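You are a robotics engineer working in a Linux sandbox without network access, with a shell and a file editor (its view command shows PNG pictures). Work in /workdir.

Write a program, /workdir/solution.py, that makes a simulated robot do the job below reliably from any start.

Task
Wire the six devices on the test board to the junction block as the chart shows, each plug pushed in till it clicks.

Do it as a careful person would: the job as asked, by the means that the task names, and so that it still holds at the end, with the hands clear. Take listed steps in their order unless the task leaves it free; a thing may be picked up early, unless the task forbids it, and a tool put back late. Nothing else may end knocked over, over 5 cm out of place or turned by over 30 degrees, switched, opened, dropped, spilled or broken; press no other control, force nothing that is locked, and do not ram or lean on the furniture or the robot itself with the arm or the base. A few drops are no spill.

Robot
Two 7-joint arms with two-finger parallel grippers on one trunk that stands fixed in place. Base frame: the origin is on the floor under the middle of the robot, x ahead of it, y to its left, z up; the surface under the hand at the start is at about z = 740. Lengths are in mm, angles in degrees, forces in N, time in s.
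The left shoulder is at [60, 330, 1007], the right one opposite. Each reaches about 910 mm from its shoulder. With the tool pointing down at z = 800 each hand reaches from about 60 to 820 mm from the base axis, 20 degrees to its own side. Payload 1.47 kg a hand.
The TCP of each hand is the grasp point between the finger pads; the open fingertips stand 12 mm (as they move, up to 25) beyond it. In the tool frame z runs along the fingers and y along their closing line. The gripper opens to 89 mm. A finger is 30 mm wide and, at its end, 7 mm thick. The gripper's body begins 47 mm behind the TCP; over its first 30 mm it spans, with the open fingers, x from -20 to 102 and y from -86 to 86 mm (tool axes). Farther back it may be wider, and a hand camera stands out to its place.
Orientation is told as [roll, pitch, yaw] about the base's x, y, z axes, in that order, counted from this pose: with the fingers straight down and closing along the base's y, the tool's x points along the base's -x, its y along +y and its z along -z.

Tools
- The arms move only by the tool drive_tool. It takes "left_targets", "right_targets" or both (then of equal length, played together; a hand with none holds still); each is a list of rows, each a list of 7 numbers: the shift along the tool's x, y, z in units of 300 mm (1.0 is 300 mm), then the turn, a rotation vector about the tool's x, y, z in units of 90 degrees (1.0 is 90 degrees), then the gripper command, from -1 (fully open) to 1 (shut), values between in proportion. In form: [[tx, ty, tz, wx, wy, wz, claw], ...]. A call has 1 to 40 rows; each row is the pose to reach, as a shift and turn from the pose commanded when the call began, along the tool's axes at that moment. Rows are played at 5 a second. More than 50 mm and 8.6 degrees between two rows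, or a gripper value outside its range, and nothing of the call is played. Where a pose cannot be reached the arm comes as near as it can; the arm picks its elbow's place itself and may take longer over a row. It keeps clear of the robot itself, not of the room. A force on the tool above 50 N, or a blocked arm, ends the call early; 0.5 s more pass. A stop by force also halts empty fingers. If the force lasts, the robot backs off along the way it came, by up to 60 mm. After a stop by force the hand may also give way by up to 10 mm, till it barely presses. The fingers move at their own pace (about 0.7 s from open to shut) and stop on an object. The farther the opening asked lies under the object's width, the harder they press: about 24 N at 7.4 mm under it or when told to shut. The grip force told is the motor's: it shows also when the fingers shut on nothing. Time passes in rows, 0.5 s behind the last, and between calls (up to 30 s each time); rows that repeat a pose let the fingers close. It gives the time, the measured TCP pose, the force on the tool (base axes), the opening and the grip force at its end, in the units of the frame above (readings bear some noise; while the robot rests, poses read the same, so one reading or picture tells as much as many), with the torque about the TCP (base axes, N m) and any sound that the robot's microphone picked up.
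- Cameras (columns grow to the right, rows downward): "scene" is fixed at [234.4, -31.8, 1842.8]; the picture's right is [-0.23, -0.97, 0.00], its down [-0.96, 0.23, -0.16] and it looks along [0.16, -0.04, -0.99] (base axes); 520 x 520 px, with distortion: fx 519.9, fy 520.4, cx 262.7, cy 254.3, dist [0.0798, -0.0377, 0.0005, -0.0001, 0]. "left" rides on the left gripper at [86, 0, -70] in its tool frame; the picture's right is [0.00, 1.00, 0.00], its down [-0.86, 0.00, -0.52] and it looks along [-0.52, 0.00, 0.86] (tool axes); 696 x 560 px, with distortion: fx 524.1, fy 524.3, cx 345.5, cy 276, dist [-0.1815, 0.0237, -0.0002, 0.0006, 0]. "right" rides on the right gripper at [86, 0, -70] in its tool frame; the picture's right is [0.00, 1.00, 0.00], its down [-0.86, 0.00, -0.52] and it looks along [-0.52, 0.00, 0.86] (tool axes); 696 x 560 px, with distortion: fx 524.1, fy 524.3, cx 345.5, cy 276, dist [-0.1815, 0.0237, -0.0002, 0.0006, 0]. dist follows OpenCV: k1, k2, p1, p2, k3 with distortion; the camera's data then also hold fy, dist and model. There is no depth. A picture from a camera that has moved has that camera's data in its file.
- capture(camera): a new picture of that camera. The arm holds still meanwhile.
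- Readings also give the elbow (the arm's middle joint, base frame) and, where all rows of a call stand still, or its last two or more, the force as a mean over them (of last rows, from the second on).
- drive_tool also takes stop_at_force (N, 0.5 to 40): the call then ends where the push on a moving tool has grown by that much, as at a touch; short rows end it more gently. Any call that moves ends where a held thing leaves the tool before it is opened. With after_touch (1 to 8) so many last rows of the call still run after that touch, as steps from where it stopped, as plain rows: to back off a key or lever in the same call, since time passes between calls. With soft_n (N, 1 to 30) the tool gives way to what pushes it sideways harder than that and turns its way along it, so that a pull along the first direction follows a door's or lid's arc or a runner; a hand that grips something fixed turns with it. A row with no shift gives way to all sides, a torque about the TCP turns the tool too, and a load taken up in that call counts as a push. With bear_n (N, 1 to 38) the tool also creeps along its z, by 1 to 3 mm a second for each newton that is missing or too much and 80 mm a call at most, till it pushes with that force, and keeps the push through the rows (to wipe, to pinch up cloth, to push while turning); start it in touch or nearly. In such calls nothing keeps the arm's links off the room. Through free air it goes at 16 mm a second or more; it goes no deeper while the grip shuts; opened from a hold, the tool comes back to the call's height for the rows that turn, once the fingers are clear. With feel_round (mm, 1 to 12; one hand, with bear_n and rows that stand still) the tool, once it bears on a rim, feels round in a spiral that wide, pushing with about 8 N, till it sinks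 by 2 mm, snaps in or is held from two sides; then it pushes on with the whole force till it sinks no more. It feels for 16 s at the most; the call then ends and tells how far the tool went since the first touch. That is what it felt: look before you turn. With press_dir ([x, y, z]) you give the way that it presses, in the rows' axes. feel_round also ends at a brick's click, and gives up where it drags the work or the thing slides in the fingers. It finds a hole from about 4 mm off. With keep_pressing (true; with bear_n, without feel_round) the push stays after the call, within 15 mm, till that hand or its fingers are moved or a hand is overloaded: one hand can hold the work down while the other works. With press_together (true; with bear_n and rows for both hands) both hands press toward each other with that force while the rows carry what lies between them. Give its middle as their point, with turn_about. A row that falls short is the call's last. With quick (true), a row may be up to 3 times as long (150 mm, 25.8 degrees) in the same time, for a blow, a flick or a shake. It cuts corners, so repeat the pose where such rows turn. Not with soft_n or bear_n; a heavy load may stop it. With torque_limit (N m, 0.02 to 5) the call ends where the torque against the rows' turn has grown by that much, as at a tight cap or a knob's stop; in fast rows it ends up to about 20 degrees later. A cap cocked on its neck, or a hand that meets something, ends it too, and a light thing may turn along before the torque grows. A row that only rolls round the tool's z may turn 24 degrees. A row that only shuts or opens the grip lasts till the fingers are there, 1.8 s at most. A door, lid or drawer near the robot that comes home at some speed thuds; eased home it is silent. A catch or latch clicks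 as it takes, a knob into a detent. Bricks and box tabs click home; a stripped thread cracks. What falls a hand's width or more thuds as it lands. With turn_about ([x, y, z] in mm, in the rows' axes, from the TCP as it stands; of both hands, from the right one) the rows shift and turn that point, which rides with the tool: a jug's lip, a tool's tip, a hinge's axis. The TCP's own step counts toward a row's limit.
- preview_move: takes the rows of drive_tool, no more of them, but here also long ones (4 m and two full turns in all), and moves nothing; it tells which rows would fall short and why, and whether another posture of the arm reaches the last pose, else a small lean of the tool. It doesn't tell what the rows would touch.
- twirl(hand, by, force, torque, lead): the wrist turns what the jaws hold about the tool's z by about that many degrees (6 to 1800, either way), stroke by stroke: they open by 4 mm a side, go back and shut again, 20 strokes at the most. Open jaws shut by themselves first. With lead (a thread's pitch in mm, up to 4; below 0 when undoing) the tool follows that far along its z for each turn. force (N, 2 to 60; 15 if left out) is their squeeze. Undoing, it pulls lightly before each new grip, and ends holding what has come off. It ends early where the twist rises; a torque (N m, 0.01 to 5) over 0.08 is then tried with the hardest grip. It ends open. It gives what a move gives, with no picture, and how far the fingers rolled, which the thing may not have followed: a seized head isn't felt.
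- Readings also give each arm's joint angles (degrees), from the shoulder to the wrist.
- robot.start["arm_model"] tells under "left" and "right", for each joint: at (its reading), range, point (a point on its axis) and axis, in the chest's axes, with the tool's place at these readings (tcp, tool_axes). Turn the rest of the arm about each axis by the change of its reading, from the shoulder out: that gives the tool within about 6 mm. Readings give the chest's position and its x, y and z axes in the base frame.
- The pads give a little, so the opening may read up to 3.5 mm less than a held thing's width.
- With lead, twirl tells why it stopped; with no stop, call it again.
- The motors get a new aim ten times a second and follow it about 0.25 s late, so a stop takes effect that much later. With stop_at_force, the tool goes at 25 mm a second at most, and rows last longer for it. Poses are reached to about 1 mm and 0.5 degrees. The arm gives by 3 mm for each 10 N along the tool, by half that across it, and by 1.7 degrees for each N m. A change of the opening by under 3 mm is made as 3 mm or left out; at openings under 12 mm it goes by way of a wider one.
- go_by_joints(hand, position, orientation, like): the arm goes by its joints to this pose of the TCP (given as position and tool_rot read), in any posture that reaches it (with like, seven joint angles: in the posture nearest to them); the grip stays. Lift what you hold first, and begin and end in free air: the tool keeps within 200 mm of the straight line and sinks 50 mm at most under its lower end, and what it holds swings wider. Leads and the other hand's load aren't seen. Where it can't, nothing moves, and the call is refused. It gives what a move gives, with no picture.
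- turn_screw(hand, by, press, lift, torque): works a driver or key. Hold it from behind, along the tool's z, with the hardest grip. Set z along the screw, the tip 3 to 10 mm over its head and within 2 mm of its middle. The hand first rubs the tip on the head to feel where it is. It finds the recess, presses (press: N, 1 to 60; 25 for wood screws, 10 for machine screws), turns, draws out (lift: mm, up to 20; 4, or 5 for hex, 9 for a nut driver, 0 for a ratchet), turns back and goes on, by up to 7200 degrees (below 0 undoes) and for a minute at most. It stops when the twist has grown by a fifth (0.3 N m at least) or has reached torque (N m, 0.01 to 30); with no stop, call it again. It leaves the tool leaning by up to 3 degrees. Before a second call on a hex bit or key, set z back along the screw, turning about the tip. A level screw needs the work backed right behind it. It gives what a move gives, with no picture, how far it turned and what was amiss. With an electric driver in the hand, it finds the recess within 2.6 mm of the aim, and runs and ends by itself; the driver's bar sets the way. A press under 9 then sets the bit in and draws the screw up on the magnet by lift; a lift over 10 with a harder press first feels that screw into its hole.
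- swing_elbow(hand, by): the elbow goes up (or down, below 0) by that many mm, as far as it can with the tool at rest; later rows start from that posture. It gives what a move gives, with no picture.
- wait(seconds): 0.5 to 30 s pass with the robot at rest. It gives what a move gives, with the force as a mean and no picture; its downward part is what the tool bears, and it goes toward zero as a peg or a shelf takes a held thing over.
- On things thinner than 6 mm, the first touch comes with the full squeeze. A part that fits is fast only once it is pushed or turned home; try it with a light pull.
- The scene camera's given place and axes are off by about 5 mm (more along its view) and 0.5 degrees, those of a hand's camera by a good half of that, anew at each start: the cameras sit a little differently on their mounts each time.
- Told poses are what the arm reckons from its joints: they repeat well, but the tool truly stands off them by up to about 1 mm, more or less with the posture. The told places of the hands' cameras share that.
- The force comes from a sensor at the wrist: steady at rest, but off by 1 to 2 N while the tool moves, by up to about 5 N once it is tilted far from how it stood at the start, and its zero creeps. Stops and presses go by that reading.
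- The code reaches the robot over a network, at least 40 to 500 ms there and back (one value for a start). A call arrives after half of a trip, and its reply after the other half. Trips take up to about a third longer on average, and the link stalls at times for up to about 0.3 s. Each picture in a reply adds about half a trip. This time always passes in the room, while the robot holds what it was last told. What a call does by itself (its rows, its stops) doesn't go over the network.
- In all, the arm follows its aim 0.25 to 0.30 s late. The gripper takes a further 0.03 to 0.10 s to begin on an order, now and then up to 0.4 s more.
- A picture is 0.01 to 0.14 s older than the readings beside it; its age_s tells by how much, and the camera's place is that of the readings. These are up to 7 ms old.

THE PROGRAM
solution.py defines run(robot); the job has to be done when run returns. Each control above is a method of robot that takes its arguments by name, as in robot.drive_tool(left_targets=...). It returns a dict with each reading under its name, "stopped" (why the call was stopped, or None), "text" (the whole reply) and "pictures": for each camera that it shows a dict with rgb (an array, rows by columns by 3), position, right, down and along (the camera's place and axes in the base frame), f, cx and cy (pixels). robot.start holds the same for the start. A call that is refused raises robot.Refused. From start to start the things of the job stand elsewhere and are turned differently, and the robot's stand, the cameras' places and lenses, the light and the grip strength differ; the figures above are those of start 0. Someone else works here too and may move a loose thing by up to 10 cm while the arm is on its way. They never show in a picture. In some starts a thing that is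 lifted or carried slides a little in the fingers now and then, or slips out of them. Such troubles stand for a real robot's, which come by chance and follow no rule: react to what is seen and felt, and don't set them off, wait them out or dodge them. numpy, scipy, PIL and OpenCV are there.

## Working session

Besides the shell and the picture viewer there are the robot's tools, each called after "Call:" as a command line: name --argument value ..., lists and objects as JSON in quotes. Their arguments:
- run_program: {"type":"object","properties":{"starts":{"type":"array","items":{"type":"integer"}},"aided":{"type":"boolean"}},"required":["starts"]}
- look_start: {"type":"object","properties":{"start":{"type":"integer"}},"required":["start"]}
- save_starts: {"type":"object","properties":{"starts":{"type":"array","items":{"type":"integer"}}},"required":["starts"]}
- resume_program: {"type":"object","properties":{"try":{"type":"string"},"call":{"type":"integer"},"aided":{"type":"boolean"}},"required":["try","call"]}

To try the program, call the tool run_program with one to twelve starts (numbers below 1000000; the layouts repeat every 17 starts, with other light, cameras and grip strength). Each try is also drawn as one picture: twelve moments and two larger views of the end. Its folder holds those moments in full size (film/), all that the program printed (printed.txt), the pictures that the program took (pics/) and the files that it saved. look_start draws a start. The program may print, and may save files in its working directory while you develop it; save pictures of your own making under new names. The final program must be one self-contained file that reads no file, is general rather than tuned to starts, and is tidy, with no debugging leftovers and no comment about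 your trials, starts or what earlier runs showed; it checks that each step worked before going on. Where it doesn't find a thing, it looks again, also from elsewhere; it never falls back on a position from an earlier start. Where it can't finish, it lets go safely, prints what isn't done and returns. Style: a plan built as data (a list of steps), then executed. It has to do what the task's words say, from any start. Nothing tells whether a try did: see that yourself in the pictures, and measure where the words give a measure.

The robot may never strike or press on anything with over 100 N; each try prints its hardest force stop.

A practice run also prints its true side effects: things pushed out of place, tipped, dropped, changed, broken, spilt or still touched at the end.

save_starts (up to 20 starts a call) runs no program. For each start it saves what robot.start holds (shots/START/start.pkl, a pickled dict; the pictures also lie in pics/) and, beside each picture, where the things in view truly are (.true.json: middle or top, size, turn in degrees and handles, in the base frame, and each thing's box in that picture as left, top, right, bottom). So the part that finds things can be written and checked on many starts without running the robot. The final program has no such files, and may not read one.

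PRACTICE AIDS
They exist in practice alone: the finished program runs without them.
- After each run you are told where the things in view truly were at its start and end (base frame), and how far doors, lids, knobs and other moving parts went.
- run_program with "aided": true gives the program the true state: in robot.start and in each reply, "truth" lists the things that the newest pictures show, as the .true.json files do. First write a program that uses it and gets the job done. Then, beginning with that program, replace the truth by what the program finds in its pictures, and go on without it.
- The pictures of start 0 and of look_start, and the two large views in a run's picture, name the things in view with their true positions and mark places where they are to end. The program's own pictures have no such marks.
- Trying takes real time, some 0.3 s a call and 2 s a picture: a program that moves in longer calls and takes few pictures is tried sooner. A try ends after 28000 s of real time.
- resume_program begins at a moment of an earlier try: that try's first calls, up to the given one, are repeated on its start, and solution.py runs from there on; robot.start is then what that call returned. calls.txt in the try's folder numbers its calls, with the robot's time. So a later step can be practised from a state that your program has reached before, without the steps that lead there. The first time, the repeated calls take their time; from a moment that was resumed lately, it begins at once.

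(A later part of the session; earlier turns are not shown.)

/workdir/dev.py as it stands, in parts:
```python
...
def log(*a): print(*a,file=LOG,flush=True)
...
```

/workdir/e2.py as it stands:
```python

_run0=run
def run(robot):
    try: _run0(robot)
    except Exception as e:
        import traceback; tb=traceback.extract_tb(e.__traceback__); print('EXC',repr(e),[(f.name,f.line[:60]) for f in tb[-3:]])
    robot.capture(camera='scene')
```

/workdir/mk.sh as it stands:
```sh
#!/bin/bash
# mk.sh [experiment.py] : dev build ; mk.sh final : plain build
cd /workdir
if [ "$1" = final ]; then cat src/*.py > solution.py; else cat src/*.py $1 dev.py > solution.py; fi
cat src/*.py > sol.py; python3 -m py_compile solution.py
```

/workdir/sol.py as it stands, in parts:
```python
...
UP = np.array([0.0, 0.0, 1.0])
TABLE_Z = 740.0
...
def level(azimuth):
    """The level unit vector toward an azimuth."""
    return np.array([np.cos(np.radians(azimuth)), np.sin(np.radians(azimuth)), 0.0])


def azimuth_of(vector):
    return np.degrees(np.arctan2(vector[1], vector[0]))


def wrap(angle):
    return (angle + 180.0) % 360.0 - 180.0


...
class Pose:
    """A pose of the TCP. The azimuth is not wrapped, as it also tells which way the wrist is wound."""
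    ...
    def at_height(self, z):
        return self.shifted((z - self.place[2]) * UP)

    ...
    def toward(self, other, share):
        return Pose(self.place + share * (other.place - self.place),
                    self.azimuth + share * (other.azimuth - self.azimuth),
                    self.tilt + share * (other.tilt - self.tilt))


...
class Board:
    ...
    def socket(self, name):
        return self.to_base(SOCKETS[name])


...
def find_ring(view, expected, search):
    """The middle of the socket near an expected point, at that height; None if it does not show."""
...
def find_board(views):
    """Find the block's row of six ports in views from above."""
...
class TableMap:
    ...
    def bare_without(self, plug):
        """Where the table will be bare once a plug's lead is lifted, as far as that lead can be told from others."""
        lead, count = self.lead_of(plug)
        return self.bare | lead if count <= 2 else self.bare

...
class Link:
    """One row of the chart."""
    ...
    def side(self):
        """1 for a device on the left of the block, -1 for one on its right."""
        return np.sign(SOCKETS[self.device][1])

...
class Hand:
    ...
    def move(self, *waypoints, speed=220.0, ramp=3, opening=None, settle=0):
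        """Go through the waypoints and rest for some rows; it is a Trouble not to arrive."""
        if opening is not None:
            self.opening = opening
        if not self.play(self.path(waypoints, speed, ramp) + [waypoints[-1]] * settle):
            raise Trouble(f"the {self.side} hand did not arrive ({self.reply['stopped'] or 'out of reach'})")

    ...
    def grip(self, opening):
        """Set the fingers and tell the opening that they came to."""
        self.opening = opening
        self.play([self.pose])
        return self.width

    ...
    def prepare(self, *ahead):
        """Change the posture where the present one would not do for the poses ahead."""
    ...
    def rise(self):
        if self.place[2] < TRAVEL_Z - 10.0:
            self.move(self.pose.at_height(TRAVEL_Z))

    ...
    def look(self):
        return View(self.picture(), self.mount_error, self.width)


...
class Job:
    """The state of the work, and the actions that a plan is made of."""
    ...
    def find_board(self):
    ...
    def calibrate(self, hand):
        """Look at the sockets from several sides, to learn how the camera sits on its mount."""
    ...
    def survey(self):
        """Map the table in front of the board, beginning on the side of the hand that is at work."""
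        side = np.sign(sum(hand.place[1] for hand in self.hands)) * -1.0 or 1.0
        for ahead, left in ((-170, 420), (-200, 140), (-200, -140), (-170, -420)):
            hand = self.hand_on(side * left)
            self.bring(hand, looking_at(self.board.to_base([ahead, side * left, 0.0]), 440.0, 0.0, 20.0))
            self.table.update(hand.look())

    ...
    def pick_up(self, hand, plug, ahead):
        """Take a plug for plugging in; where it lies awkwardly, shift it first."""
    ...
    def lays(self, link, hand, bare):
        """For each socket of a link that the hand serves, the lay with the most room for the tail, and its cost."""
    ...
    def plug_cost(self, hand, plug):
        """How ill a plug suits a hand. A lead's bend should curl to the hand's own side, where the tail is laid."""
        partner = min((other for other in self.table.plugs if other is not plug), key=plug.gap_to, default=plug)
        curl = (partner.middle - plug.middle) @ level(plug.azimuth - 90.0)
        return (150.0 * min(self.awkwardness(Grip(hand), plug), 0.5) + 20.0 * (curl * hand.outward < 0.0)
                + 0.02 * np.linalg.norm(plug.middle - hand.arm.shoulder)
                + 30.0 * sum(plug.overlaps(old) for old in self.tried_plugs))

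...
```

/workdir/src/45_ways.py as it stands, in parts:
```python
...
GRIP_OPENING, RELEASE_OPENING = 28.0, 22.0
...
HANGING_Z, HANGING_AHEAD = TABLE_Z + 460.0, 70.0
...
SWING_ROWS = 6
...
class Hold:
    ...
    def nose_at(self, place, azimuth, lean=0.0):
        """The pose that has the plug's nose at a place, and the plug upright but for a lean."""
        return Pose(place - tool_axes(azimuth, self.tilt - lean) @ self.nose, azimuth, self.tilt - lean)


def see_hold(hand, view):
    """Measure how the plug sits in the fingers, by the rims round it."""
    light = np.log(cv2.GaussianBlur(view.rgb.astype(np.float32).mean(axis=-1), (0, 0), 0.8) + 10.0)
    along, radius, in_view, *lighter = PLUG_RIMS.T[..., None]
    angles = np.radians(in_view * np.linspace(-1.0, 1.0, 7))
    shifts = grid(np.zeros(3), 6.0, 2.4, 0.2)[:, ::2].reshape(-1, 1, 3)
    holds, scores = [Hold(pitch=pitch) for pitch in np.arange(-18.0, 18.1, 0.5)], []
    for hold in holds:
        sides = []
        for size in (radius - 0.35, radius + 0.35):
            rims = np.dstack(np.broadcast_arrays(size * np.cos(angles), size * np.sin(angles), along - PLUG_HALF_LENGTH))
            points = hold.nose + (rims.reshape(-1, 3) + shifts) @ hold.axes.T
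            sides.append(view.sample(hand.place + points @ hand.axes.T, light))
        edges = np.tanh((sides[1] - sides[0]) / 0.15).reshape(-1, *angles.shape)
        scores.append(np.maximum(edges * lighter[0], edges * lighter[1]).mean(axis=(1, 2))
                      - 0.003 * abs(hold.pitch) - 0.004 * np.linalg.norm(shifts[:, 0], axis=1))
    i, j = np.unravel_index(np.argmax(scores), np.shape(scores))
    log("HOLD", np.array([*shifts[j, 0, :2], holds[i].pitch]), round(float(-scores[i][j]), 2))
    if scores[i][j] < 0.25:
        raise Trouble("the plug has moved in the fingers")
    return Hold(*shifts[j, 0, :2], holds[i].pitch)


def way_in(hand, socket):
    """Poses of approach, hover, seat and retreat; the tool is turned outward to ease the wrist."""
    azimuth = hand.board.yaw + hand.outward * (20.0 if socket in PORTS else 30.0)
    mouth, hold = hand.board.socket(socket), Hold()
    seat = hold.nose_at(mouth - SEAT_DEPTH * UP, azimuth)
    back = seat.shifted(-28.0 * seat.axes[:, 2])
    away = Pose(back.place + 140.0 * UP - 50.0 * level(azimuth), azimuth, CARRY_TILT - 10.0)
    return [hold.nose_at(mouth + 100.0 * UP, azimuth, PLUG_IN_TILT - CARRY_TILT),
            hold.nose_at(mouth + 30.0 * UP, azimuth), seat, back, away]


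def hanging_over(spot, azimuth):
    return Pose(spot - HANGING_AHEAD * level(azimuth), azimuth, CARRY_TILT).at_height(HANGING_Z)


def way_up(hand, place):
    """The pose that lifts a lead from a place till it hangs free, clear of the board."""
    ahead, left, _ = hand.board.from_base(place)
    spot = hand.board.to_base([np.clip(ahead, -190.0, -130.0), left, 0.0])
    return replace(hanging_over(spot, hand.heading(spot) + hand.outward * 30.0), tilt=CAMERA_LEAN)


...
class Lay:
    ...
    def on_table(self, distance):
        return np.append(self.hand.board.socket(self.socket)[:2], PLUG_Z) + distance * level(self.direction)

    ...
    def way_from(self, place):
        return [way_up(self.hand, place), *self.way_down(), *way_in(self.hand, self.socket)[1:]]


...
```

```bash
cd /workdir; python3 - <<'E'
p='/workdir/src/45_ways.py'; s=open(p).read()
s=s.replace("hold.nose_at(mouth + 30.0 * UP, azimuth), seat","hold.nose_at(mouth + 42.0 * UP, azimuth), seat").replace("scores[i][j] < 0.25","scores[i][j] < 0.42")
open(p,'w').write(s)
E
cat > e6.py <<'E'

def run(robot):
    job=Job(robot); job.find_board()
    for h in job.hands[::-1]: job.calibrate(h)
    job.survey()
    flip=int(abs(robot.start['left_position'][0])*10)%2
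    for hand,colour,sock,good in ((job.hands[1],'grey','signal lamp',1),(job.hands[0],'yellow','emergency stop',1-2*flip)):
        def curl(plug):
            partner=min((o for o in job.table.plugs if o is not plug),key=plug.gap_to); return np.sign((partner.middle-plug.middle)@level(plug.azimuth-90))*hand.outward
        link=Link(sock,colour,'port 1'); ch=[]
        for plug in job.table.plugs:
            if plug.colour==colour and curl(plug)==good:
                c,lay=[x for x in job.lays(link,hand,job.table.bare_without(plug)) if x[1].socket==sock][0]
                ch.append((c+job.plug_cost(hand,plug),plug,lay))
        _,plug,lay=min(ch,key=lambda x:x[0]); log('LEAD',hand.side,'curl',good,plug.middle,round(lay.direction),round(_))
        job.pick_up(hand,plug,lay.way_from(plug.middle))
        app,hover=way_in(hand,sock)[:2]; mouth=lay.on_table(0.)
        V=dict(arc=(280,[(.1,418),(.4,393),(.7,328),(.9,250)]),line=(280,[(.05,420)]),d380=(280,[(.05,420),(.15,380)]),d340=(280,[(.05,420),(.15,340)]),
               d300=(280,[(.05,420),(.3,300)]),d250=(280,[(.05,420),(.2,340),(.5,240)]),f380=(320,[(.05,420),(.15,380)]),f340=(320,[(.05,420),(.15,340)]),
               n340=(240,[(.05,420),(.15,340)]),f300=(320,[(.05,420),(.3,300)]))
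        first=True
        for name,(D,pts) in V.items():
            over=hanging_over(lay.on_table(D),app.azimuth); down=[over.toward(app,s).at_height(TABLE_Z+z) for s,z in pts]+[app]
            try:
                if first:
                    hand.move(way_up(hand,hand.place),speed=150.,ramp=SWING_ROWS); hand.prepare(over,*down,hover); first=False
                else:
                    hand.move(app,app.toward(over,.6).at_height(HANGING_Z),speed=150.,ramp=SWING_ROWS); hand.prepare(over,*down,hover)
                hand.move(over,speed=150.,ramp=SWING_ROWS); hand.move(*down,speed=150.); hand.move(hover,speed=120.,settle=2)
            except Trouble as e: log('TROUBLE',e); continue
            tr=robot.capture(camera='scene')['truth']; v=hand.look()
            P=[t for t in tr if t['name']==colour+' plug' and np.linalg.norm(np.array(t['centre'])-hand.place)>50]
            P=[t for t in P if min(np.linalg.norm(np.array(t['centre'])-o.middle)+1000*(np.linalg.norm(o.middle-plug.middle)<50) for o in job.table.plugs)>6 and np.linalg.norm(np.array(t['centre'])-mouth)<420]
            log('LAY',name,hand.side[0],good,round(abs(lay.direction)),'ring',find_ring(v,hand.board.socket(sock),3.) is not None,[(round(np.linalg.norm((np.array(t['centre'])-mouth)[:2])),round(hand.outward*wrap(azimuth_of(np.array(t['centre'])-mouth)-lay.direction)),round(hand.outward*((t['yaw']+90-lay.direction+90)%180-90)),t['centre'][2]) for t in P])
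        hand.move(app,app.toward(over,.6).at_height(HANGING_Z),speed=150.,ramp=SWING_ROWS)
        far=Pose(np.array([job.board.origin[0]-60,job.board.origin[1]+hand.outward*650,HANGING_Z]),app.azimuth,20.)
        with suppress(Trouble): hand.move(far,far.at_height(TABLE_Z+60))
        hand.grip(GRIP_OPENING); hand.rise()
E
cat e6.py e2.py > tmp/e.py; ./mk.sh tmp/e.py
```

```text
(no output)
```

Call:
run_program --starts '[7,10,1,3,4,5]' --aided true

```text
start 7: the program ran to its end; ended at 381 s after 181 calls; force stops 0; side effects: none; picture: runs/016_start7/film.png
truly, at the start (base frame, mm): yellow lead middle [260.0, 182.0, 727.0]; yellow plug middle [319.0, 301.0, 747.0], turned -38.0 degrees; yellow plug middle [351.0, 275.0, 747.0], turned -39.0 degrees; grey lead middle [286.0, -241.0, 740.0]; grey plug middle [316.0, -110.0, 747.0], turned -22.0 degrees; grey plug middle [354.0, -126.0, 747.0], turned -22.0 degrees; grey lead middle [341.0, -486.0, 743.0]; grey plug middle [337.0, -352.0, 747.0], turned 172.0 degrees; grey plug middle [379.0, -357.0, 747.0], turned 171.0 degrees; yellow lead middle [471.0, 63.0, 743.0]; yellow plug middle [415.0, 172.0, 747.0], turned 38.0 degrees; yellow plug middle [448.0, 197.0, 747.0], turned -143.0 degrees; grey lead middle [429.0, -189.0, 743.0]; grey plug middle [440.0, -55.0, 747.0], turned 166.0 degrees; grey plug middle [481.0, -65.0, 747.0], turned 164.0 degrees; grey lead middle [482.0, -527.0, 743.0]
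truly, at the end (base frame, mm): yellow lead middle [558.0, 305.0, 747.0]; yellow plug middle [405.0, 381.0, 748.0], turned 77.0 degrees; yellow plug middle [485.0, 203.0, 749.0], turned 65.0 degrees; grey lead middle [286.0, -241.0, 740.0]; grey plug middle [316.0, -110.0, 747.0], turned -22.0 degrees; grey plug middle [354.0, -126.0, 747.0], turned -22.0 degrees; yellow lead middle [471.0, 63.0, 743.0]; yellow plug middle [415.0, 172.0, 747.0], turned 38.0 degrees; yellow plug middle [448.0, 197.0, 747.0], turned -144.0 degrees; grey lead middle [429.0, -189.0, 743.0]; grey plug middle [440.0, -55.0, 747.0], turned 166.0 degrees; grey plug middle [481.0, -65.0, 747.0], turned 164.0 degrees; grey lead middle [483.0, -527.0, 743.0]; grey plug middle [441.0, -400.0, 748.0], turned -167.0 degrees; grey plug middle [482.0, -392.0, 748.0], turned -176.0 degrees

start 10: the program ran to its end; ended at 443 s after 189 calls; force stops 0; side effects: tb yellow0 a on the floor; tb yellow0 b on the floor; picture: runs/016_start10/film.png
truly, at the start (base frame, mm): yellow lead middle [390.0, 229.0, 743.0]; yellow plug middle [364.0, 361.0, 747.0], turned 4.0 degrees; yellow plug middle [406.0, 363.0, 747.0], turned -178.0 degrees; grey lead middle [299.0, -146.0, 743.0]; grey plug middle [294.0, -12.0, 747.0], turned 173.0 degrees; grey plug middle [335.0, -17.0, 747.0], turned 171.0 degrees; grey lead middle [271.0, -458.0, 743.0]; grey plug middle [284.0, -324.0, 747.0], turned 165.0 degrees; grey plug middle [324.0, -334.0, 747.0], turned 165.0 degrees; yellow lead middle [432.0, 228.0, 744.0]; yellow plug middle [472.0, 356.0, 747.0], turned -26.0 degrees; yellow plug middle [511.0, 337.0, 747.0], turned -26.0 degrees; grey lead middle [400.0, -142.0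, 743.0]; grey plug middle [400.0, -7.0, 747.0], turned 171.0 degrees; grey plug middle [442.0, -14.0, 747.0], turned 169.0 degrees; grey lead middle [424.0, -408.0, 743.0]
truly, at the end (base frame, mm): yellow lead middle [378.0, 567.0, 9.0]; yellow plug middle [314.0, 422.0, 8.0], turned 112.0 degrees; grey lead middle [299.0, -146.0, 743.0]; grey plug middle [294.0, -12.0, 747.0], turned 173.0 degrees; grey plug middle [335.0, -17.0, 747.0], turned 171.0 degrees; grey lead middle [538.0, -610.0, 746.0]; grey plug middle [505.0, -730.0, 748.0], turned 141.0 degrees; grey plug middle [465.0, -710.0, 752.0], turned 108.0 degrees; yellow lead middle [433.0, 228.0, 743.0]; yellow plug middle [474.0, 354.0, 748.0], turned 157.0 degrees; yellow plug middle [509.0, 338.0, 748.0], turned 153.0 degrees; grey lead middle [400.0, -142.0, 743.0]; grey plug middle [400.0, -7.0, 747.0], turned 171.0 degrees; grey plug middle [442.0, -14.0, 747.0], turned 169.0 degrees; grey lead middle [424.0, -408.0, 743.0]; grey plug middle [403.0, -279.0, 747.0], turned -173.0 degrees

start 1: the program ran to its end; ended at 385 s after 183 calls; force stops 0; side effects: tb yellow0 a on the floor; tb yellow0 b on the floor; picture: runs/016_start1/film.png
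truly, at the start (base frame, mm): yellow lead middle [379.0, 338.0, 743.0]; yellow plug middle [322.0, 459.0, 747.0], turned 17.0 degrees; yellow plug middle [362.0, 471.0, 747.0], turned -164.0 degrees; grey lead middle [296.0, -19.0, 743.0]; grey plug middle [294.0, 115.0, 747.0], turned 172.0 degrees; grey plug middle [335.0, 109.0, 747.0], turned 170.0 degrees; grey lead middle [317.0, -315.0, 743.0]; grey plug middle [300.0, -182.0, 747.0], turned 178.0 degrees; grey plug middle [342.0, -183.0, 747.0], turned 177.0 degrees; yellow lead middle [449.0, 339.0, 745.0]; yellow plug middle [452.0, 433.0, 747.0], turned 40.0 degrees; yellow plug middle [485.0, 458.0, 747.0], turned -143.0 degrees; grey lead middle [381.0, -81.0, 744.0]; grey plug middle [373.0, 27.0, 747.0], turned 146.0 degrees; grey plug middle [408.0, 4.0, 747.0], turned -33.0 degrees; grey lead middle [430.0, -298.0, 743.0]
truly, at the end (base frame, mm): yellow lead middle [476.0, 745.0, 141.0]; yellow plug middle [427.0, 791.0, 33.0], turned 140.0 degrees; grey lead middle [296.0, -19.0, 743.0]; grey plug middle [294.0, 115.0, 747.0], turned 172.0 degrees; grey plug middle [335.0, 109.0, 747.0], turned 170.0 degrees; grey lead middle [462.0, -675.0, 692.0]; grey plug middle [538.0, -638.0, 748.0], turned -131.0 degrees; yellow lead middle [456.0, 335.0, 746.0]; yellow plug middle [451.0, 430.0, 748.0], turned 41.0 degrees; yellow plug middle [486.0, 458.0, 748.0], turned -143.0 degrees; grey lead middle [381.0, -81.0, 744.0]; grey plug middle [373.0, 27.0, 747.0], turned 146.0 degrees; grey plug middle [408.0, 4.0, 747.0], turned -33.0 degrees; grey lead middle [430.0, -298.0, 743.0]; grey plug middle [395.0, -173.0, 748.0], turned -175.0 degrees; grey plug middle [435.0, -161.0, 748.0], turned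 -165.0 degrees

start 3: the program ran to its end; ended at 421 s after 181 calls; force stops 0; side effects: tb yellow0 a on the floor; tb yellow0 b on the floor; tb grey2 a on the floor; tb grey2 b on the floor; picture: runs/016_start3/film.png
truly, at the start (base frame, mm): yellow lead middle [298.0, 178.0, 742.0]; yellow plug middle [333.0, 307.0, 747.0], turned -25.0 degrees; yellow plug middle [371.0, 290.0, 747.0], turned -25.0 degrees; grey lead middle [354.0, -113.0, 744.0]; grey plug middle [346.0, 16.0, 747.0], turned -11.0 degrees; grey plug middle [388.0, 21.0, 748.0], turned -174.0 degrees; grey lead middle [326.0, -375.0, 743.0]; grey plug middle [355.0, -243.0, 747.0], turned 158.0 degrees; grey plug middle [394.0, -259.0, 747.0], turned 157.0 degrees; yellow lead middle [472.0, 319.0, 743.0]; yellow plug middle [542.0, 396.0, 747.0], turned -12.0 degrees; yellow plug middle [583.0, 388.0, 747.0], turned 167.0 degrees; grey lead middle [388.0, 10.0, 743.0]; grey plug middle [406.0, 142.0, 747.0], turned 163.0 degrees; grey plug middle [446.0, 131.0, 747.0], turned 163.0 degrees; grey lead middle [481.0, -301.0, 743.0]
truly, at the end (base frame, mm): yellow lead middle [526.0, 732.0, 142.0]; yellow plug middle [514.0, 766.0, 19.0], turned 171.0 degrees; grey lead middle [354.0, -113.0, 744.0]; grey plug middle [346.0, 16.0, 748.0], turned -11.0 degrees; grey plug middle [388.0, 21.0, 747.0], turned 177.0 degrees; yellow lead middle [476.0, 320.0, 743.0]; yellow plug middle [557.0, 394.0, 748.0], turned -20.0 degrees; yellow plug middle [583.0, 388.0, 748.0], turned 168.0 degrees; grey lead middle [388.0, 10.0, 743.0]; grey plug middle [406.0, 142.0, 747.0], turned 163.0 degrees; grey plug middle [446.0, 131.0, 747.0], turned 163.0 degrees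; grey lead middle [481.0, -301.0, 743.0]; grey plug middle [440.0, -180.0, 747.0], turned -158.0 degrees; grey plug middle [479.0, -164.0, 747.0], turned -160.0 degrees

start 4: the program ran to its end; ended at 416 s after 180 calls; force stops 0; side effects: tb yellow0 a on the floor; tb yellow0 b on the floor; picture: runs/016_start4/film.png
truly, at the start (base frame, mm): yellow lead middle [441.0, 249.0, 743.0]; yellow plug middle [398.0, 376.0, 747.0], turned 10.0 degrees; yellow plug middle [440.0, 383.0, 747.0], turned -171.0 degrees; grey lead middle [457.0, -12.0, 743.0]; grey plug middle [371.0, 91.0, 747.0], turned -149.0 degrees; grey plug middle [407.0, 113.0, 747.0], turned -150.0 degrees; grey lead middle [430.0, -320.0, 746.0]; grey plug middle [388.0, -194.0, 747.0], turned -161.0 degrees; grey plug middle [412.0, -190.0, 748.0], turned -156.0 degrees; yellow lead middle [540.0, 373.0, 743.0]; yellow plug middle [597.0, 475.0, 747.0], turned -13.0 degrees; yellow plug middle [638.0, 465.0, 747.0], turned 166.0 degrees; grey lead middle [511.0, -58.0, 745.0]; grey plug middle [501.0, 66.0, 747.0], turned -180.0 degrees; grey plug middle [543.0, 66.0, 747.0], turned 179.0 degrees; grey lead middle [461.0, -291.0, 745.0]
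truly, at the end (base frame, mm): yellow lead middle [502.0, 688.0, 30.0]; yellow plug middle [564.0, 758.0, 8.0], turned -23.0 degrees; yellow plug middle [602.0, 750.0, 10.0], turned -128.0 degrees; grey lead middle [624.0, -692.0, 742.0]; grey plug middle [504.0, -616.0, 747.0], turned 31.0 degrees; grey plug middle [601.0, -614.0, 689.0], turned -47.0 degrees; grey lead middle [430.0, -320.0, 746.0]; grey plug middle [388.0, -194.0, 748.0], turned -161.0 degrees; grey plug middle [413.0, -190.0, 748.0], turned -160.0 degrees; yellow lead middle [540.0, 373.0, 743.0]; yellow plug middle [597.0, 475.0, 747.0], turned 164.0 degrees; yellow plug middle [638.0, 465.0, 747.0], turned 166.0 degrees; grey lead middle [512.0, -58.0, 744.0]; grey plug middle [500.0, 67.0, 748.0], turned 2.0 degrees; grey plug middle [546.0, 66.0, 748.0], turned -180.0 degrees; grey lead middle [461.0, -291.0, 745.0]

start 5: the program ran to its end; ended at 435 s after 187 calls; force stops 0; side effects: tb yellow0 a on the floor; tb yellow0 b on the floor; tb grey2 a on the floor; tb grey2 b on the floor; picture: runs/016_start5/film.png
truly, at the start (base frame, mm): yellow lead middle [393.0, 139.0, 743.0]; yellow plug middle [325.0, 255.0, 747.0], turned 22.0 degrees; yellow plug middle [365.0, 270.0, 747.0], turned -159.0 degrees; grey lead middle [379.0, -128.0, 743.0]; grey plug middle [344.0, 1.0, 747.0], turned -174.0 degrees; grey plug middle [386.0, 6.0, 747.0], turned -175.0 degrees; grey lead middle [321.0, -420.0, 743.0]; grey plug middle [331.0, -286.0, 747.0], turned 166.0 degrees; grey plug middle [372.0, -296.0, 747.0], turned 166.0 degrees; yellow lead middle [509.0, 146.0, 750.0]; yellow plug middle [459.0, 256.0, 747.0], turned -147.0 degrees; yellow plug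 middle [494.0, 280.0, 748.0], turned -142.0 degrees; grey lead middle [451.0, -180.0, 745.0]; grey plug middle [443.0, -67.0, 747.0], turned -173.0 degrees; grey plug middle [485.0, -62.0, 747.0], turned -173.0 degrees; grey lead middle [411.0, -404.0, 743.0]
truly, at the end (base frame, mm): yellow lead middle [564.0, 597.0, 7.0]; yellow plug middle [540.0, 484.0, 10.0], turned 65.0 degrees; grey lead middle [379.0, -128.0, 743.0]; grey plug middle [344.0, 1.0, 747.0], turned -174.0 degrees; grey plug middle [386.0, 6.0, 747.0], turned -175.0 degrees; yellow lead middle [509.0, 146.0, 750.0]; yellow plug middle [459.0, 256.0, 747.0], turned -147.0 degrees; yellow plug middle [494.0, 280.0, 748.0], turned -142.0 degrees; grey lead middle [451.0, -180.0, 745.0]; grey plug middle [443.0, -67.0, 747.0], turned -173.0 degrees; grey plug middle [485.0, -62.0, 747.0], turned -173.0 degrees; grey lead middle [411.0, -404.0, 743.0]; grey plug middle [425.0, -271.0, 748.0], turned 136.0 degrees; grey plug middle [466.0, -282.0, 748.0], turned 163.0 degrees
```

```bash
cd /workdir; python3 - <<'E'
import glob,re,ast,collections
R=collections.defaultdict(list); heads=[]
for d in sorted(glob.glob('runs/016*')):
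    for l in open(d+'/log.txt'):
        if l.startswith('LEAD'): w=l.split(); heads.append(d[13:]+w[1][0]+w[3]+'/'+w[-2])
        if l.startswith('LAY'):
            w=l.split(); P=ast.literal_eval(l[l.index('['):]); P=sorted(P,key=lambda p:abs(p[1]))
            R[w[1]].append((len(heads)-1,('%d,%d,%d'%P[0][:3] if P else '-')+('' if w[6]=='True' else '!')+('*' if len(P)>1 else '')))
print('     ',*[h.ljust(13) for h in heads])
for k,v in R.items(): v=dict(v); print(k.ljust(5),*[v.get(i,'').ljust(13) for i in range(len(heads))])
E
```

```text
      t1r1/-136     t1l1/156      t10r1/-140    t10l-1/152    t3r1/-136     t3l1/140      t4r1/-124     t4l-1/140     t5r1/-128     t5l1/132      t7r1/-140     t7l-1/128    
arc   122,-11,39    213,-21,20    209,-10,16    186,-8,9      208,-7,17     240,-3,34     246,5,42      170,-17,9     177,13,49     236,-6,22     91,16,59      207,-13,13   
line  348,15,54     319,8,35      213,-5,21     213,-3,11     219,-6,20     331,16,48*    250,2,30      174,-8,8      233,1,27      219,-9,18     334,15,50     236,-4,17    
d380  269,-5,16     322,6,33      232,-5,17     -             214,-6,20     245,-5,15*    233,-5,23     167,-6,10     205,-9,23     222,-8,18     344,11,47     245,-3,18    
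d340  262,-1,22     323,5,32      239,-5,18     -             218,-7,19     103,-49,-70   231,-5,22     169,-4,10     239,15,39     222,-8,18     254,-5,15     243,-6,16    
d300  217,-7,26     322,7,33      210,-9,18     -             -             103,-49,-70   254,-4,21     182,-6,9      245,-3,24     216,-9,18     252,-2,19     233,-6,17    
d250  253,-4,17     322,7,33      205,-10,17    -             -             103,-49,-70   275,-3,19     161,0,13      250,-3,24     209,-10,18    264,-1,20     236,-6,16    
f380  255,-4,17     325,5,31      234,-8,16     -             -             327,17,50*    254,-5,20     162,-7,8      245,-5,23     230,-8,16     342,12,48     211,-8,13    
f340  248,-6,16     324,4,30      238,-8,15     -             218,-10,16    103,-49,-70   261,-6,18     190,-12,3     254,3,28      211,-2,24     239,-7,16     233,-8,13    
n340  235,8,29      264,0,18      220,-4,19     213,-2,10     -             230,-3,20*    216,-5,31     179,3,21      243,-1,23     217,-4,21     214,8,32      175,-7,20    
f300  247,-6,16     328,1,26      217,-10,17    -             222,-8,17     247,-3,18*    257,-5,19     170,-5,9      241,-8,22     215,-10,17    343,11,45                  
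```

```bash
cd /workdir; ls; wc -l src/*.py; cat mk.sh; cat e2.py; cat dev.py
```

```text
__pycache__
cal0.py
dev.py
e1.py
e2.py
e3.py
e4.py
e5.py
e6.py
k1.py
k2.py
k3.py
k3b.py
k4.py
k5.py
k6.py
k7.py
lg.sh
lib0.py
mk.sh
mont.py
off.py
pics
pu.py
runs
shots
sm.sh
sol.py
solution.py
src
start0
t1.py
t10.py
t11.py
t12.py
t13.py
t14.py
t15.py
t16.py
t17.py
t18.py
t19.py
t2.py
t3.py
t4.py
t5.py
t6.py
t7.py
t8.py
t9.py
tmp
  261 src/10_base.py
  125 src/20_plugs.py
   55 src/25_map.py
  104 src/30_chart.py
  213 src/40_hand.py
  258 src/45_ways.py
  328 src/50_job.py
 1344 total
#!/bin/bash
# mk.sh [experiment.py] : dev build ; mk.sh final : plain build
cd /workdir
if [ "$1" = final ]; then cat src/*.py > solution.py; else cat src/*.py $1 dev.py > solution.py; fi
cat src/*.py > sol.py; python3 -m py_compile solution.py

_run0=run
def run(robot):
    try: _run0(robot)
    except Exception as e:
        import traceback; tb=traceback.extract_tb(e.__traceback__); print('EXC',repr(e),[(f.name,f.line[:60]) for f in tb[-3:]])
    robot.capture(camera='scene')


# ---- dev instrumentation
np.set_printoptions(suppress=True,precision=1,linewidth=200)
import pickle,sys,time
T0=time.time()
LOG=open('log.txt','w')
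def log(*a): print(*a,file=LOG,flush=True)
class Spy:
    def __init__(s,r): s.r=r; s.start=r.start; s.Refused=r.Refused; s.n=0; s.truth=r.start.get('truth'); s.pics=[]; s.last=r.start
    def __getattr__(s,name):
        f=getattr(s.r,name)
        def g(**kw):
            s.n+=1
            fr=sys._getframe(1); who=[]
            while fr and len(who)<3:
                if fr.f_code.co_name not in('play','move','picture','look','<listcomp>','<genexpr>','<lambda>'): who.append(fr.f_code.co_name)
                fr=fr.f_back
            who='<'.join(who[:2])
            try: r=f(**kw)
            except s.Refused as e: log(s.n,who,name,'REFUSED',e); raise
            if name=='capture':
                pic=r['pictures'][kw['camera']]
                cv2.imwrite(f'c{s.n}.png',pic['rgb'][...,::-1])
                pickle.dump(dict({k:v for k,v in pic.items() if k!='rgb'},truth=r.get('truth',s.truth),who=who,cam=kw['camera'],reading={k:v for k,v in s.last.items() if k not in('pictures','truth')}),open(f'c{s.n}.pkl','wb'))
                log(s.n,who,'capture',kw['camera'])
                if 'lay_tail' in who:
                    v=View(pic)
                    for t in r.get('truth',[]):
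                        q=(np.array(t['centre'])-v.place)@v.axes
                        if 'plug' in t['name'] and t['centre'][2]>755 and q[2]>200 and np.abs(q[:2]).max()<90: log('HANG',q,t['centre'])
                return r
            if name=='preview_move': log(s.n,who,'preview',r['text']); return r
            s.last=r
            if 'truth' in r: s.truth=r['truth']
            extra=[l[:150] for l in r['text'].split('\n') if not l.startswith(('t:','left_','right_','chest','left joints','right joints'))]
            for h in('left','right'):
                if kw.get('hand')==h or h+'_targets' in kw:
                    log(s.n,who,h[0].upper(),f"t{r['t']:.0f}/{time.time()-T0:.0f}",np.array(r[h+'_position']),np.round(r[h+'_tool_rot']).astype(int),'F',np.array(r[h+'_ft_force']),'w',r[h+'_width'],'j',np.round(r[h+'_joint angles']).astype(int),extra or '')
            if name=='wait': log(s.n,who,'wait',r['left_ft_force'],r['right_ft_force'],extra or '')
            return r
        return g
_run=run
def run(robot): _run(Spy(robot))
```

```bash
cd /workdir; cat src/50_job.py
```

```text
# ---------------------------------------------------------------- the work

class Job:
    """The state of the work, and the actions that a plan is made of."""

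    def __init__(self, robot):
        self.hands = [Hand(robot, side) for side in ("left", "right")]
        self.board = self.table = None
        self.links = {}
        self.seated = set()
        # For each link that is begun: its lay, and where the table was bare before; once for each try at its tail.
        self.tail_tries = {}
        self.tried_plugs, self.tried_lays = [], []
        self.anchor = None

    def hand_on(self, side):
        return self.hands[0 if side > 0.0 else 1]

    def bring(self, hand, pose, *ahead):
        """Bring an empty hand to a pose in free air, with the other hand out of its way."""
        self.hand_on(-hand.outward).park()
        hand.rise()
        hand.swing_to(pose.at_height(max(pose.place[2], TRAVEL_Z)), pose, *ahead)
        if pose.place[2] < TRAVEL_Z or hand.opening < FULL_OPENING:
            hand.move(pose, opening=FULL_OPENING, settle=0 if hand.opening == FULL_OPENING else 3)

    def park(self):
        for hand in self.hands:
            hand.park()

    def let_go(self):
        """After a trouble, lay down what is held and raise the hands."""
        for hand in self.hands:
            if hand.holds:
                with suppress(Trouble):
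                    hand.rise()
                    spot = self.board.to_base([-190.0, self.board.from_base(hand.place)[1], PLUG_RADIUS])
                    set_down(Grip(hand), self.free_place(hand, Plug(spot, hand.outward * -160.0, ""), self.table.bare))
            if hand.opening == 0.0:
                hand.grip(GRIP_OPENING)
            with suppress(Trouble):
                hand.rise()

    # ------------------------------------------------------------ getting to know the place

    def find_board(self):
        for y in (-1.0, -200.0, 200.0):
            hand = self.hand_on(y)
            self.bring(hand, looking_at(np.array([560.0, y, TABLE_Z]), 420.0))
            self.board = find_board([hand.look()])
            if self.board:
                return
        raise Trouble("the junction block is not in view")

    def calibrate(self, hand):
        """Look at the sockets from several sides, to learn how the camera sits on its mount."""
        poses = [looking_at(self.board.to_base([0.0, hand.outward * left, 45.0]), distance,
                            hand.outward * azimuth, tilt)
                 for left, distance, azimuth, tilt in ((60, 240, -65, 20), (160, 240, 65, 20),
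                                                       (220, 230, 20, 31), (110, 210, 20, 60))]
        self.bring(hand, *poses)
        pictures = [hand.picture()]
        for pose in poses[1:]:
            hand.move(pose)
            pictures.append(hand.picture())
        hand.mount_error, hand.board = fit_mount(pictures, self.board)
        self.board, self.table = hand.board, TableMap(hand.board)

    def read_chart(self):
        foot, facing, hand = self.board.to_base([PLATE_BACK + 70.0, 0.0, 0.0]), 0.0, self.hands[0]
        for distance in (460.0, 460.0, 520.0, 420.0):
            self.bring(hand, looking_at(foot + 20.0 * UP, distance, facing / 2, 68.0))
            view = hand.look()
            with suppress(Trouble):
                foot, facing = find_chart(view, self.board)
                self.links = {link.device: link for link in read_chart(view, foot, facing)}
                return
            hand = self.hand_on(foot[1])
        raise Trouble("the chart cannot be read")

    def survey(self):
        """Map the table in front of the board, beginning on the side of the hand that is at work."""
        side = np.sign(sum(hand.place[1] for hand in self.hands)) * -1.0 or 1.0
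        for ahead, left in ((-170, 420), (-200, 140), (-200, -140), (-170, -420)):
            hand = self.hand_on(side * left)
            self.bring(hand, looking_at(self.board.to_base([ahead, side * left, 0.0]), 440.0, 0.0, 20.0))
            self.table.update(hand.look())

    # ------------------------------------------------------------ picking up

    def look_again(self, hand, plug, ahead):
        """See a plug from close by, where it lay or was laid."""
        first = Grip(hand).close_look(plug)
        for pose in (first, looking_at(plug.middle, 330.0, hand.heading(plug.middle), CAMERA_LEAN)):
            self.bring(hand, pose, *ahead)
            seen = [other for other in self.table.update(hand.look()) if other.colour == plug.colour]
            found = min(seen, key=plug.gap_to, default=None)
            if found and found.gap_to(plug) < 45.0:
                log("FOUND", (found.middle - plug.middle).round(), round(wrap(found.azimuth - plug.azimuth)), 'crowd', round(self.table.crowding(found), 2), 'hits', Grip(hand).hits(found))
                return found
        raise Trouble(f"the {plug.colour} plug is not where it was")

    def free_place(self, hand, wish, bare):
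        """A place near the wished one where a plug lies free and can be picked up."""
        spots = grid(wish.middle, 130, 130, 10.0).reshape(-1, 3)
        spots = spots[self.board.from_base(spots)[:, 0] < -120.0]
        if self.anchor:
            spots = spots[np.linalg.norm(spots - self.board.socket(self.anchor), axis=1) < SLACK_DISTANCE]
        choices, clearance = [], self.table.clearance(bare)
        for turn in (0.0, -30.0, 30.0, -60.0, 60.0, -100.0, 100.0, -140.0, 140.0):
            azimuth = wish.azimuth + turn
            room = np.min([self.table.lookup(clearance, spots + along * level(azimuth))
                           for along in (-35.0, 0.0, 25.0)], axis=0)
            costs = 0.08 * np.linalg.norm(spots - wish.middle, axis=1) + 0.1 * abs(turn) - np.minimum(room, 38.0)
            choices += [(costs[i], replace(wish, middle=spots[i], azimuth=azimuth)) for i in np.argsort(costs)[:60]]
        grip = Grip(hand)
        for _, plug in sorted(choices, key=lambda choice: choice[0]):
            if not grip.hits(plug, 15.0) and abs(grip.pose(plug).azimuth - hand.heading(plug.middle)) < 140.0:
                return plug
        raise Trouble("there is no free place on the table")

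    def shift(self, hand, plug):
        """Take a plug by any grip that fits, above the cables round it, and lay it where it is handy."""
        place = self.free_place(hand, plug, self.table.bare_without(plug))
        for tilt, turn in ((0.0, 180.0), (0.0, 0.0), (20.0, 180.0), (20.0, 0.0)):
            grip = Grip(hand, tilt, turn, CABLE_THICKNESS)
            way = [*grip.way(plug), *grip.way(place)]
            if (not grip.hits(plug) and abs(way[0].azimuth - way[-1].azimuth) < 180.0
                    and hand.arm.best_posture(way)[1] > 5.0):
                log("SHIFT", plug.middle, round(plug.azimuth), place.middle, round(place.azimuth), tilt, turn)
                hand.prepare(*way)
                take(grip, plug, 50.0)
                set_down(grip, place)
                return place
        raise Trouble(f"the {plug.colour} plug cannot be reached")

    def awkwardness(self, grip, plug):
        """Zero where the gripper is free to take a plug; more the more is in its way."""
        return self.table.crowding(plug) + 0.3 * grip.hits(plug)

    def pick_up(self, hand, plug, ahead):
        """Take a plug for plugging in; where it lies awkwardly, shift it first."""
        grip = Grip(hand)
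        for _ in range(4):
            plug = self.look_again(hand, plug, grip.way(plug) + ahead)
            if self.awkwardness(grip, plug) < 0.03 and hand.arm.best_posture(grip.way(plug))[1] > 5.0:
                self.table.bare = self.table.bare_without(plug)
                hand.prepare(*grip.way(plug), *ahead)
                take(grip, plug, 100.0)
                return
            plug = self.shift(hand, plug)
        raise Trouble(f"the {plug.colour} plug does not lie free")

    # ------------------------------------------------------------ the first end of a lead

    def lays(self, link, hand, bare):
        """For each socket of a link that the hand serves, the lay with the most room for the tail, and its cost."""
        clearance = self.table.clearance(bare)

        def cost(lay):
            spots = np.array([lay.on_table(TAIL_DISTANCE + along) for along in (-40.0, -20.0, 0.0, 20.0, 45.0)])
            repeats = sum(np.linalg.norm(old.tail.middle - lay.tail.middle) < 50.0 for old in self.tried_lays)
            turned = abs(abs(lay.direction - self.board.yaw) - 140.0)
            return 15.0 * repeats + 0.3 * turned - min(self.table.lookup(clearance, spots).min(), 60.0)

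        for socket in (link.port, link.device) if hand.outward == link.side else (link.port,):
            lay = min((Lay(hand, socket, self.board.yaw + hand.outward * turn) for turn in range(124, 157, 4)), key=cost)
            yield cost(lay), lay

    def plug_cost(self, hand, plug):
        """How ill a plug suits a hand. A lead's bend should curl to the hand's own side, where the tail is laid."""
        partner = min((other for other in self.table.plugs if other is not plug), key=plug.gap_to, default=plug)
        curl = (partner.middle - plug.middle) @ level(plug.azimuth - 90.0)
        return (150.0 * min(self.awkwardness(Grip(hand), plug), 0.5) + 20.0 * (curl * hand.outward < 0.0)
                + 0.02 * np.linalg.norm(plug.middle - hand.arm.shoulder)
                + 30.0 * sum(plug.overlaps(old) for old in self.tried_plugs))

    def strain(self, link, plug, lay):
        """A cost for the arms' coming near their limits with both ends of a lead."""
        second, (socket,) = self.hand_on(link.side), link.sockets - {lay.socket}
        eases = (lay.hand.arm.best_posture(Grip(lay.hand).way(plug) + lay.way_from(plug.middle))[1],
                 second.arm.best_posture(Grip(second).way(lay.tail) + way_in(second, socket))[1])
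        return 3.0 * np.clip(12.0 - np.array(eases), 0.0, 60.0).sum()

    def choose_beginning(self, link):
        """The plug to begin a link with, and its lay."""
        choices = []
        for plug in self.table.plugs:
            if plug.colour == link.colour:
                bare = self.table.bare_without(plug)
                choices += [(cost + self.plug_cost(hand, plug), plug, lay)
                            for hand in self.hands for cost, lay in self.lays(link, hand, bare)]
        least, best = np.inf, None
        for cost, plug, lay in sorted(choices, key=lambda choice: choice[0]):
            if cost < least and (cost := cost + self.strain(link, plug, lay)) < least:
                least, best = cost, (plug, lay)
        if best is None:
            raise Trouble(f"no loose {link.colour} lead is in view")
        log("CHOOSE", link, best[1].hand.side, best[0].middle, best[1].socket, best[1].tail.middle, round(best[1].direction), round(least), len(self.table.plugs))
        return best

    def lay_and_plug_in(self, link, lay):
        """Lift the held lead clear of all others, lay its tail down and push the held plug in."""
        hand = lay.hand
        self.tried_lays.append(lay)
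        up, *ahead = lay.way_from(hand.place)
        over, *down = lay.way_down()
        hand.move(up, speed=150.0, ramp=SWING_ROWS)
        hand.prepare(*ahead)
        hand.move(over, speed=150.0, ramp=SWING_ROWS)
        hand.move(*down, speed=150.0)
        plug_in(hand, lay.socket)
        self.seated.add(lay.socket)
        self.tail_tries[link.device] = [(lay, self.table.bare.copy())] * 2

    def begin(self, link):
        self.survey()
        plug, lay = self.choose_beginning(link)
        self.tried_plugs.append(plug)
        self.pick_up(lay.hand, plug, lay.way_from(plug.middle))
        self.lay_and_plug_in(link, lay)

    def begin_again(self, link, socket):
        """Draw a lead's first plug out again, to lay its tail anew."""
        hand = self.hand_on(link.side)
        self.survey()
        _, lay = min(self.lays(link, hand, self.table.bare), key=lambda choice: choice[0])
        log("AGAIN", link, lay.socket, lay.tail.middle, round(lay.direction))
        *_, seat, back, away = way_in(hand, socket)
        self.bring(hand, away, back, seat, *lay.way_from(seat.place))
        unplug(hand, socket)
        self.seated.remove(socket)
        self.lay_and_plug_in(link, lay)

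    # ------------------------------------------------------------ the second end

    def find_tail(self, link, lay, bare_before):
        """The one plug near a lay that was not there before, and is not one of a loose lead's two."""
        hand = self.hand_on(link.side)
        for distance, azimuth in ((TAIL_DISTANCE - 20.0, 0.0), (TAIL_DISTANCE - 60.0, hand.outward * 40.0)):
            self.bring(hand, looking_at(lay.on_table(distance), 400.0, azimuth, 20.0))
            new = [plug for plug in self.table.update(hand.look())
                   if plug.colour == link.colour and self.table.share(bare_before, plug, 0.0, 12.0, 4.0) > 0.5
                   and np.linalg.norm(plug.middle - lay.on_table(0.0)) < 400.0]
            tails = [plug for plug in new if self.table.lead_of(plug)[1] != 2]
            log("TAILS", [((plug.middle - lay.tail.middle).round(), round(wrap(plug.azimuth - lay.direction)), self.table.lead_of(plug)[1]) for plug in new])
            if len(tails) == 1:
                return tails[0]
        self.tail_tries[link.device] = []
        raise Trouble("it is not certain which plug is the lead's second one")

    def finish(self, link):
        tail = self.find_tail(link, *self.tail_tries[link.device].pop())
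        hand, (socket,), (self.anchor,) = self.hand_on(link.side), link.sockets - self.seated, link.sockets & self.seated
        self.pick_up(hand, tail, way_in(hand, socket))
        plug_in(hand, socket)
        self.seated.add(socket)

    def wire(self, device):
        """Do what is still to do to join a device to its port."""
        link, self.anchor = self.links[device], None
        seated = link.sockets & self.seated
        if seated == link.sockets:
            return
        if not seated:
            self.begin(link)
        elif not self.tail_tries[device]:
            self.begin_again(link, *seated)
        self.finish(link)
        self.tail_tries[device], self.tried_plugs, self.tried_lays = [], [], []

    def check_sockets(self):
        """Look at all sockets; one that shows its hole has lost its plug."""
        for hand in self.hands:
            self.bring(hand, looking_at(self.board.to_base([0.0, hand.outward * 150.0, 45.0]), 400.0, 0.0, 50.0))
            view = hand.look()
            empty = {socket for socket in self.seated if SOCKETS[socket][1] * hand.outward > 0.0
                     and find_ring(view, hand.board.socket(socket), 2.0) is not None}
            log("EMPTY", empty)
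            self.seated -= empty


# ---------------------------------------------------------------- the plan

@dataclass
class Step:
    """An action of the job; it is tried again after a trouble, and without a vital one the work cannot go on."""
    title: str
    action: Callable
    arguments: tuple = ()
    tries: int = 3
    vital: bool = False


def make_plan(job):
    """The outer devices come first, so that later leads end up in front of their loops."""
    devices = ("signal lamp", "emergency stop", "vacuum switch", "light barrier", "gate switch", "tag scanner")
    wiring = [Step(f"wire the {device}", job.wire, (device,), tries=5) for device in devices]
    check = Step("check the sockets", job.check_sockets)
    return [Step("find the board", job.find_board, vital=True),
            *(Step(f"calibrate the {hand.side} camera", job.calibrate, (hand,), vital=True) for hand in job.hands[::-1]),
            Step("read the chart", job.read_chart, vital=True),
            *wiring, check, *wiring, check]


def carry_out(job, step):
    for _ in range(step.tries):
        try:
            step.action(*step.arguments)
            return True
        except Trouble as trouble:
            print(f"{step.title}: {trouble}")
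            log("TROUBLE", trouble)
            job.let_go()
    return False


def run(robot):
    job = Job(robot)
    for step in make_plan(job):
        if not carry_out(job, step) and step.vital:
            print(f"Could not {step.title}.")
            break
    carry_out(job, Step("clear the hands", job.park))
    open_sockets = [socket for socket in SOCKETS if socket not in job.seated]
    print(f"Not plugged in: {', '.join(open_sockets)}." if open_sockets else "All six devices are wired.")
```

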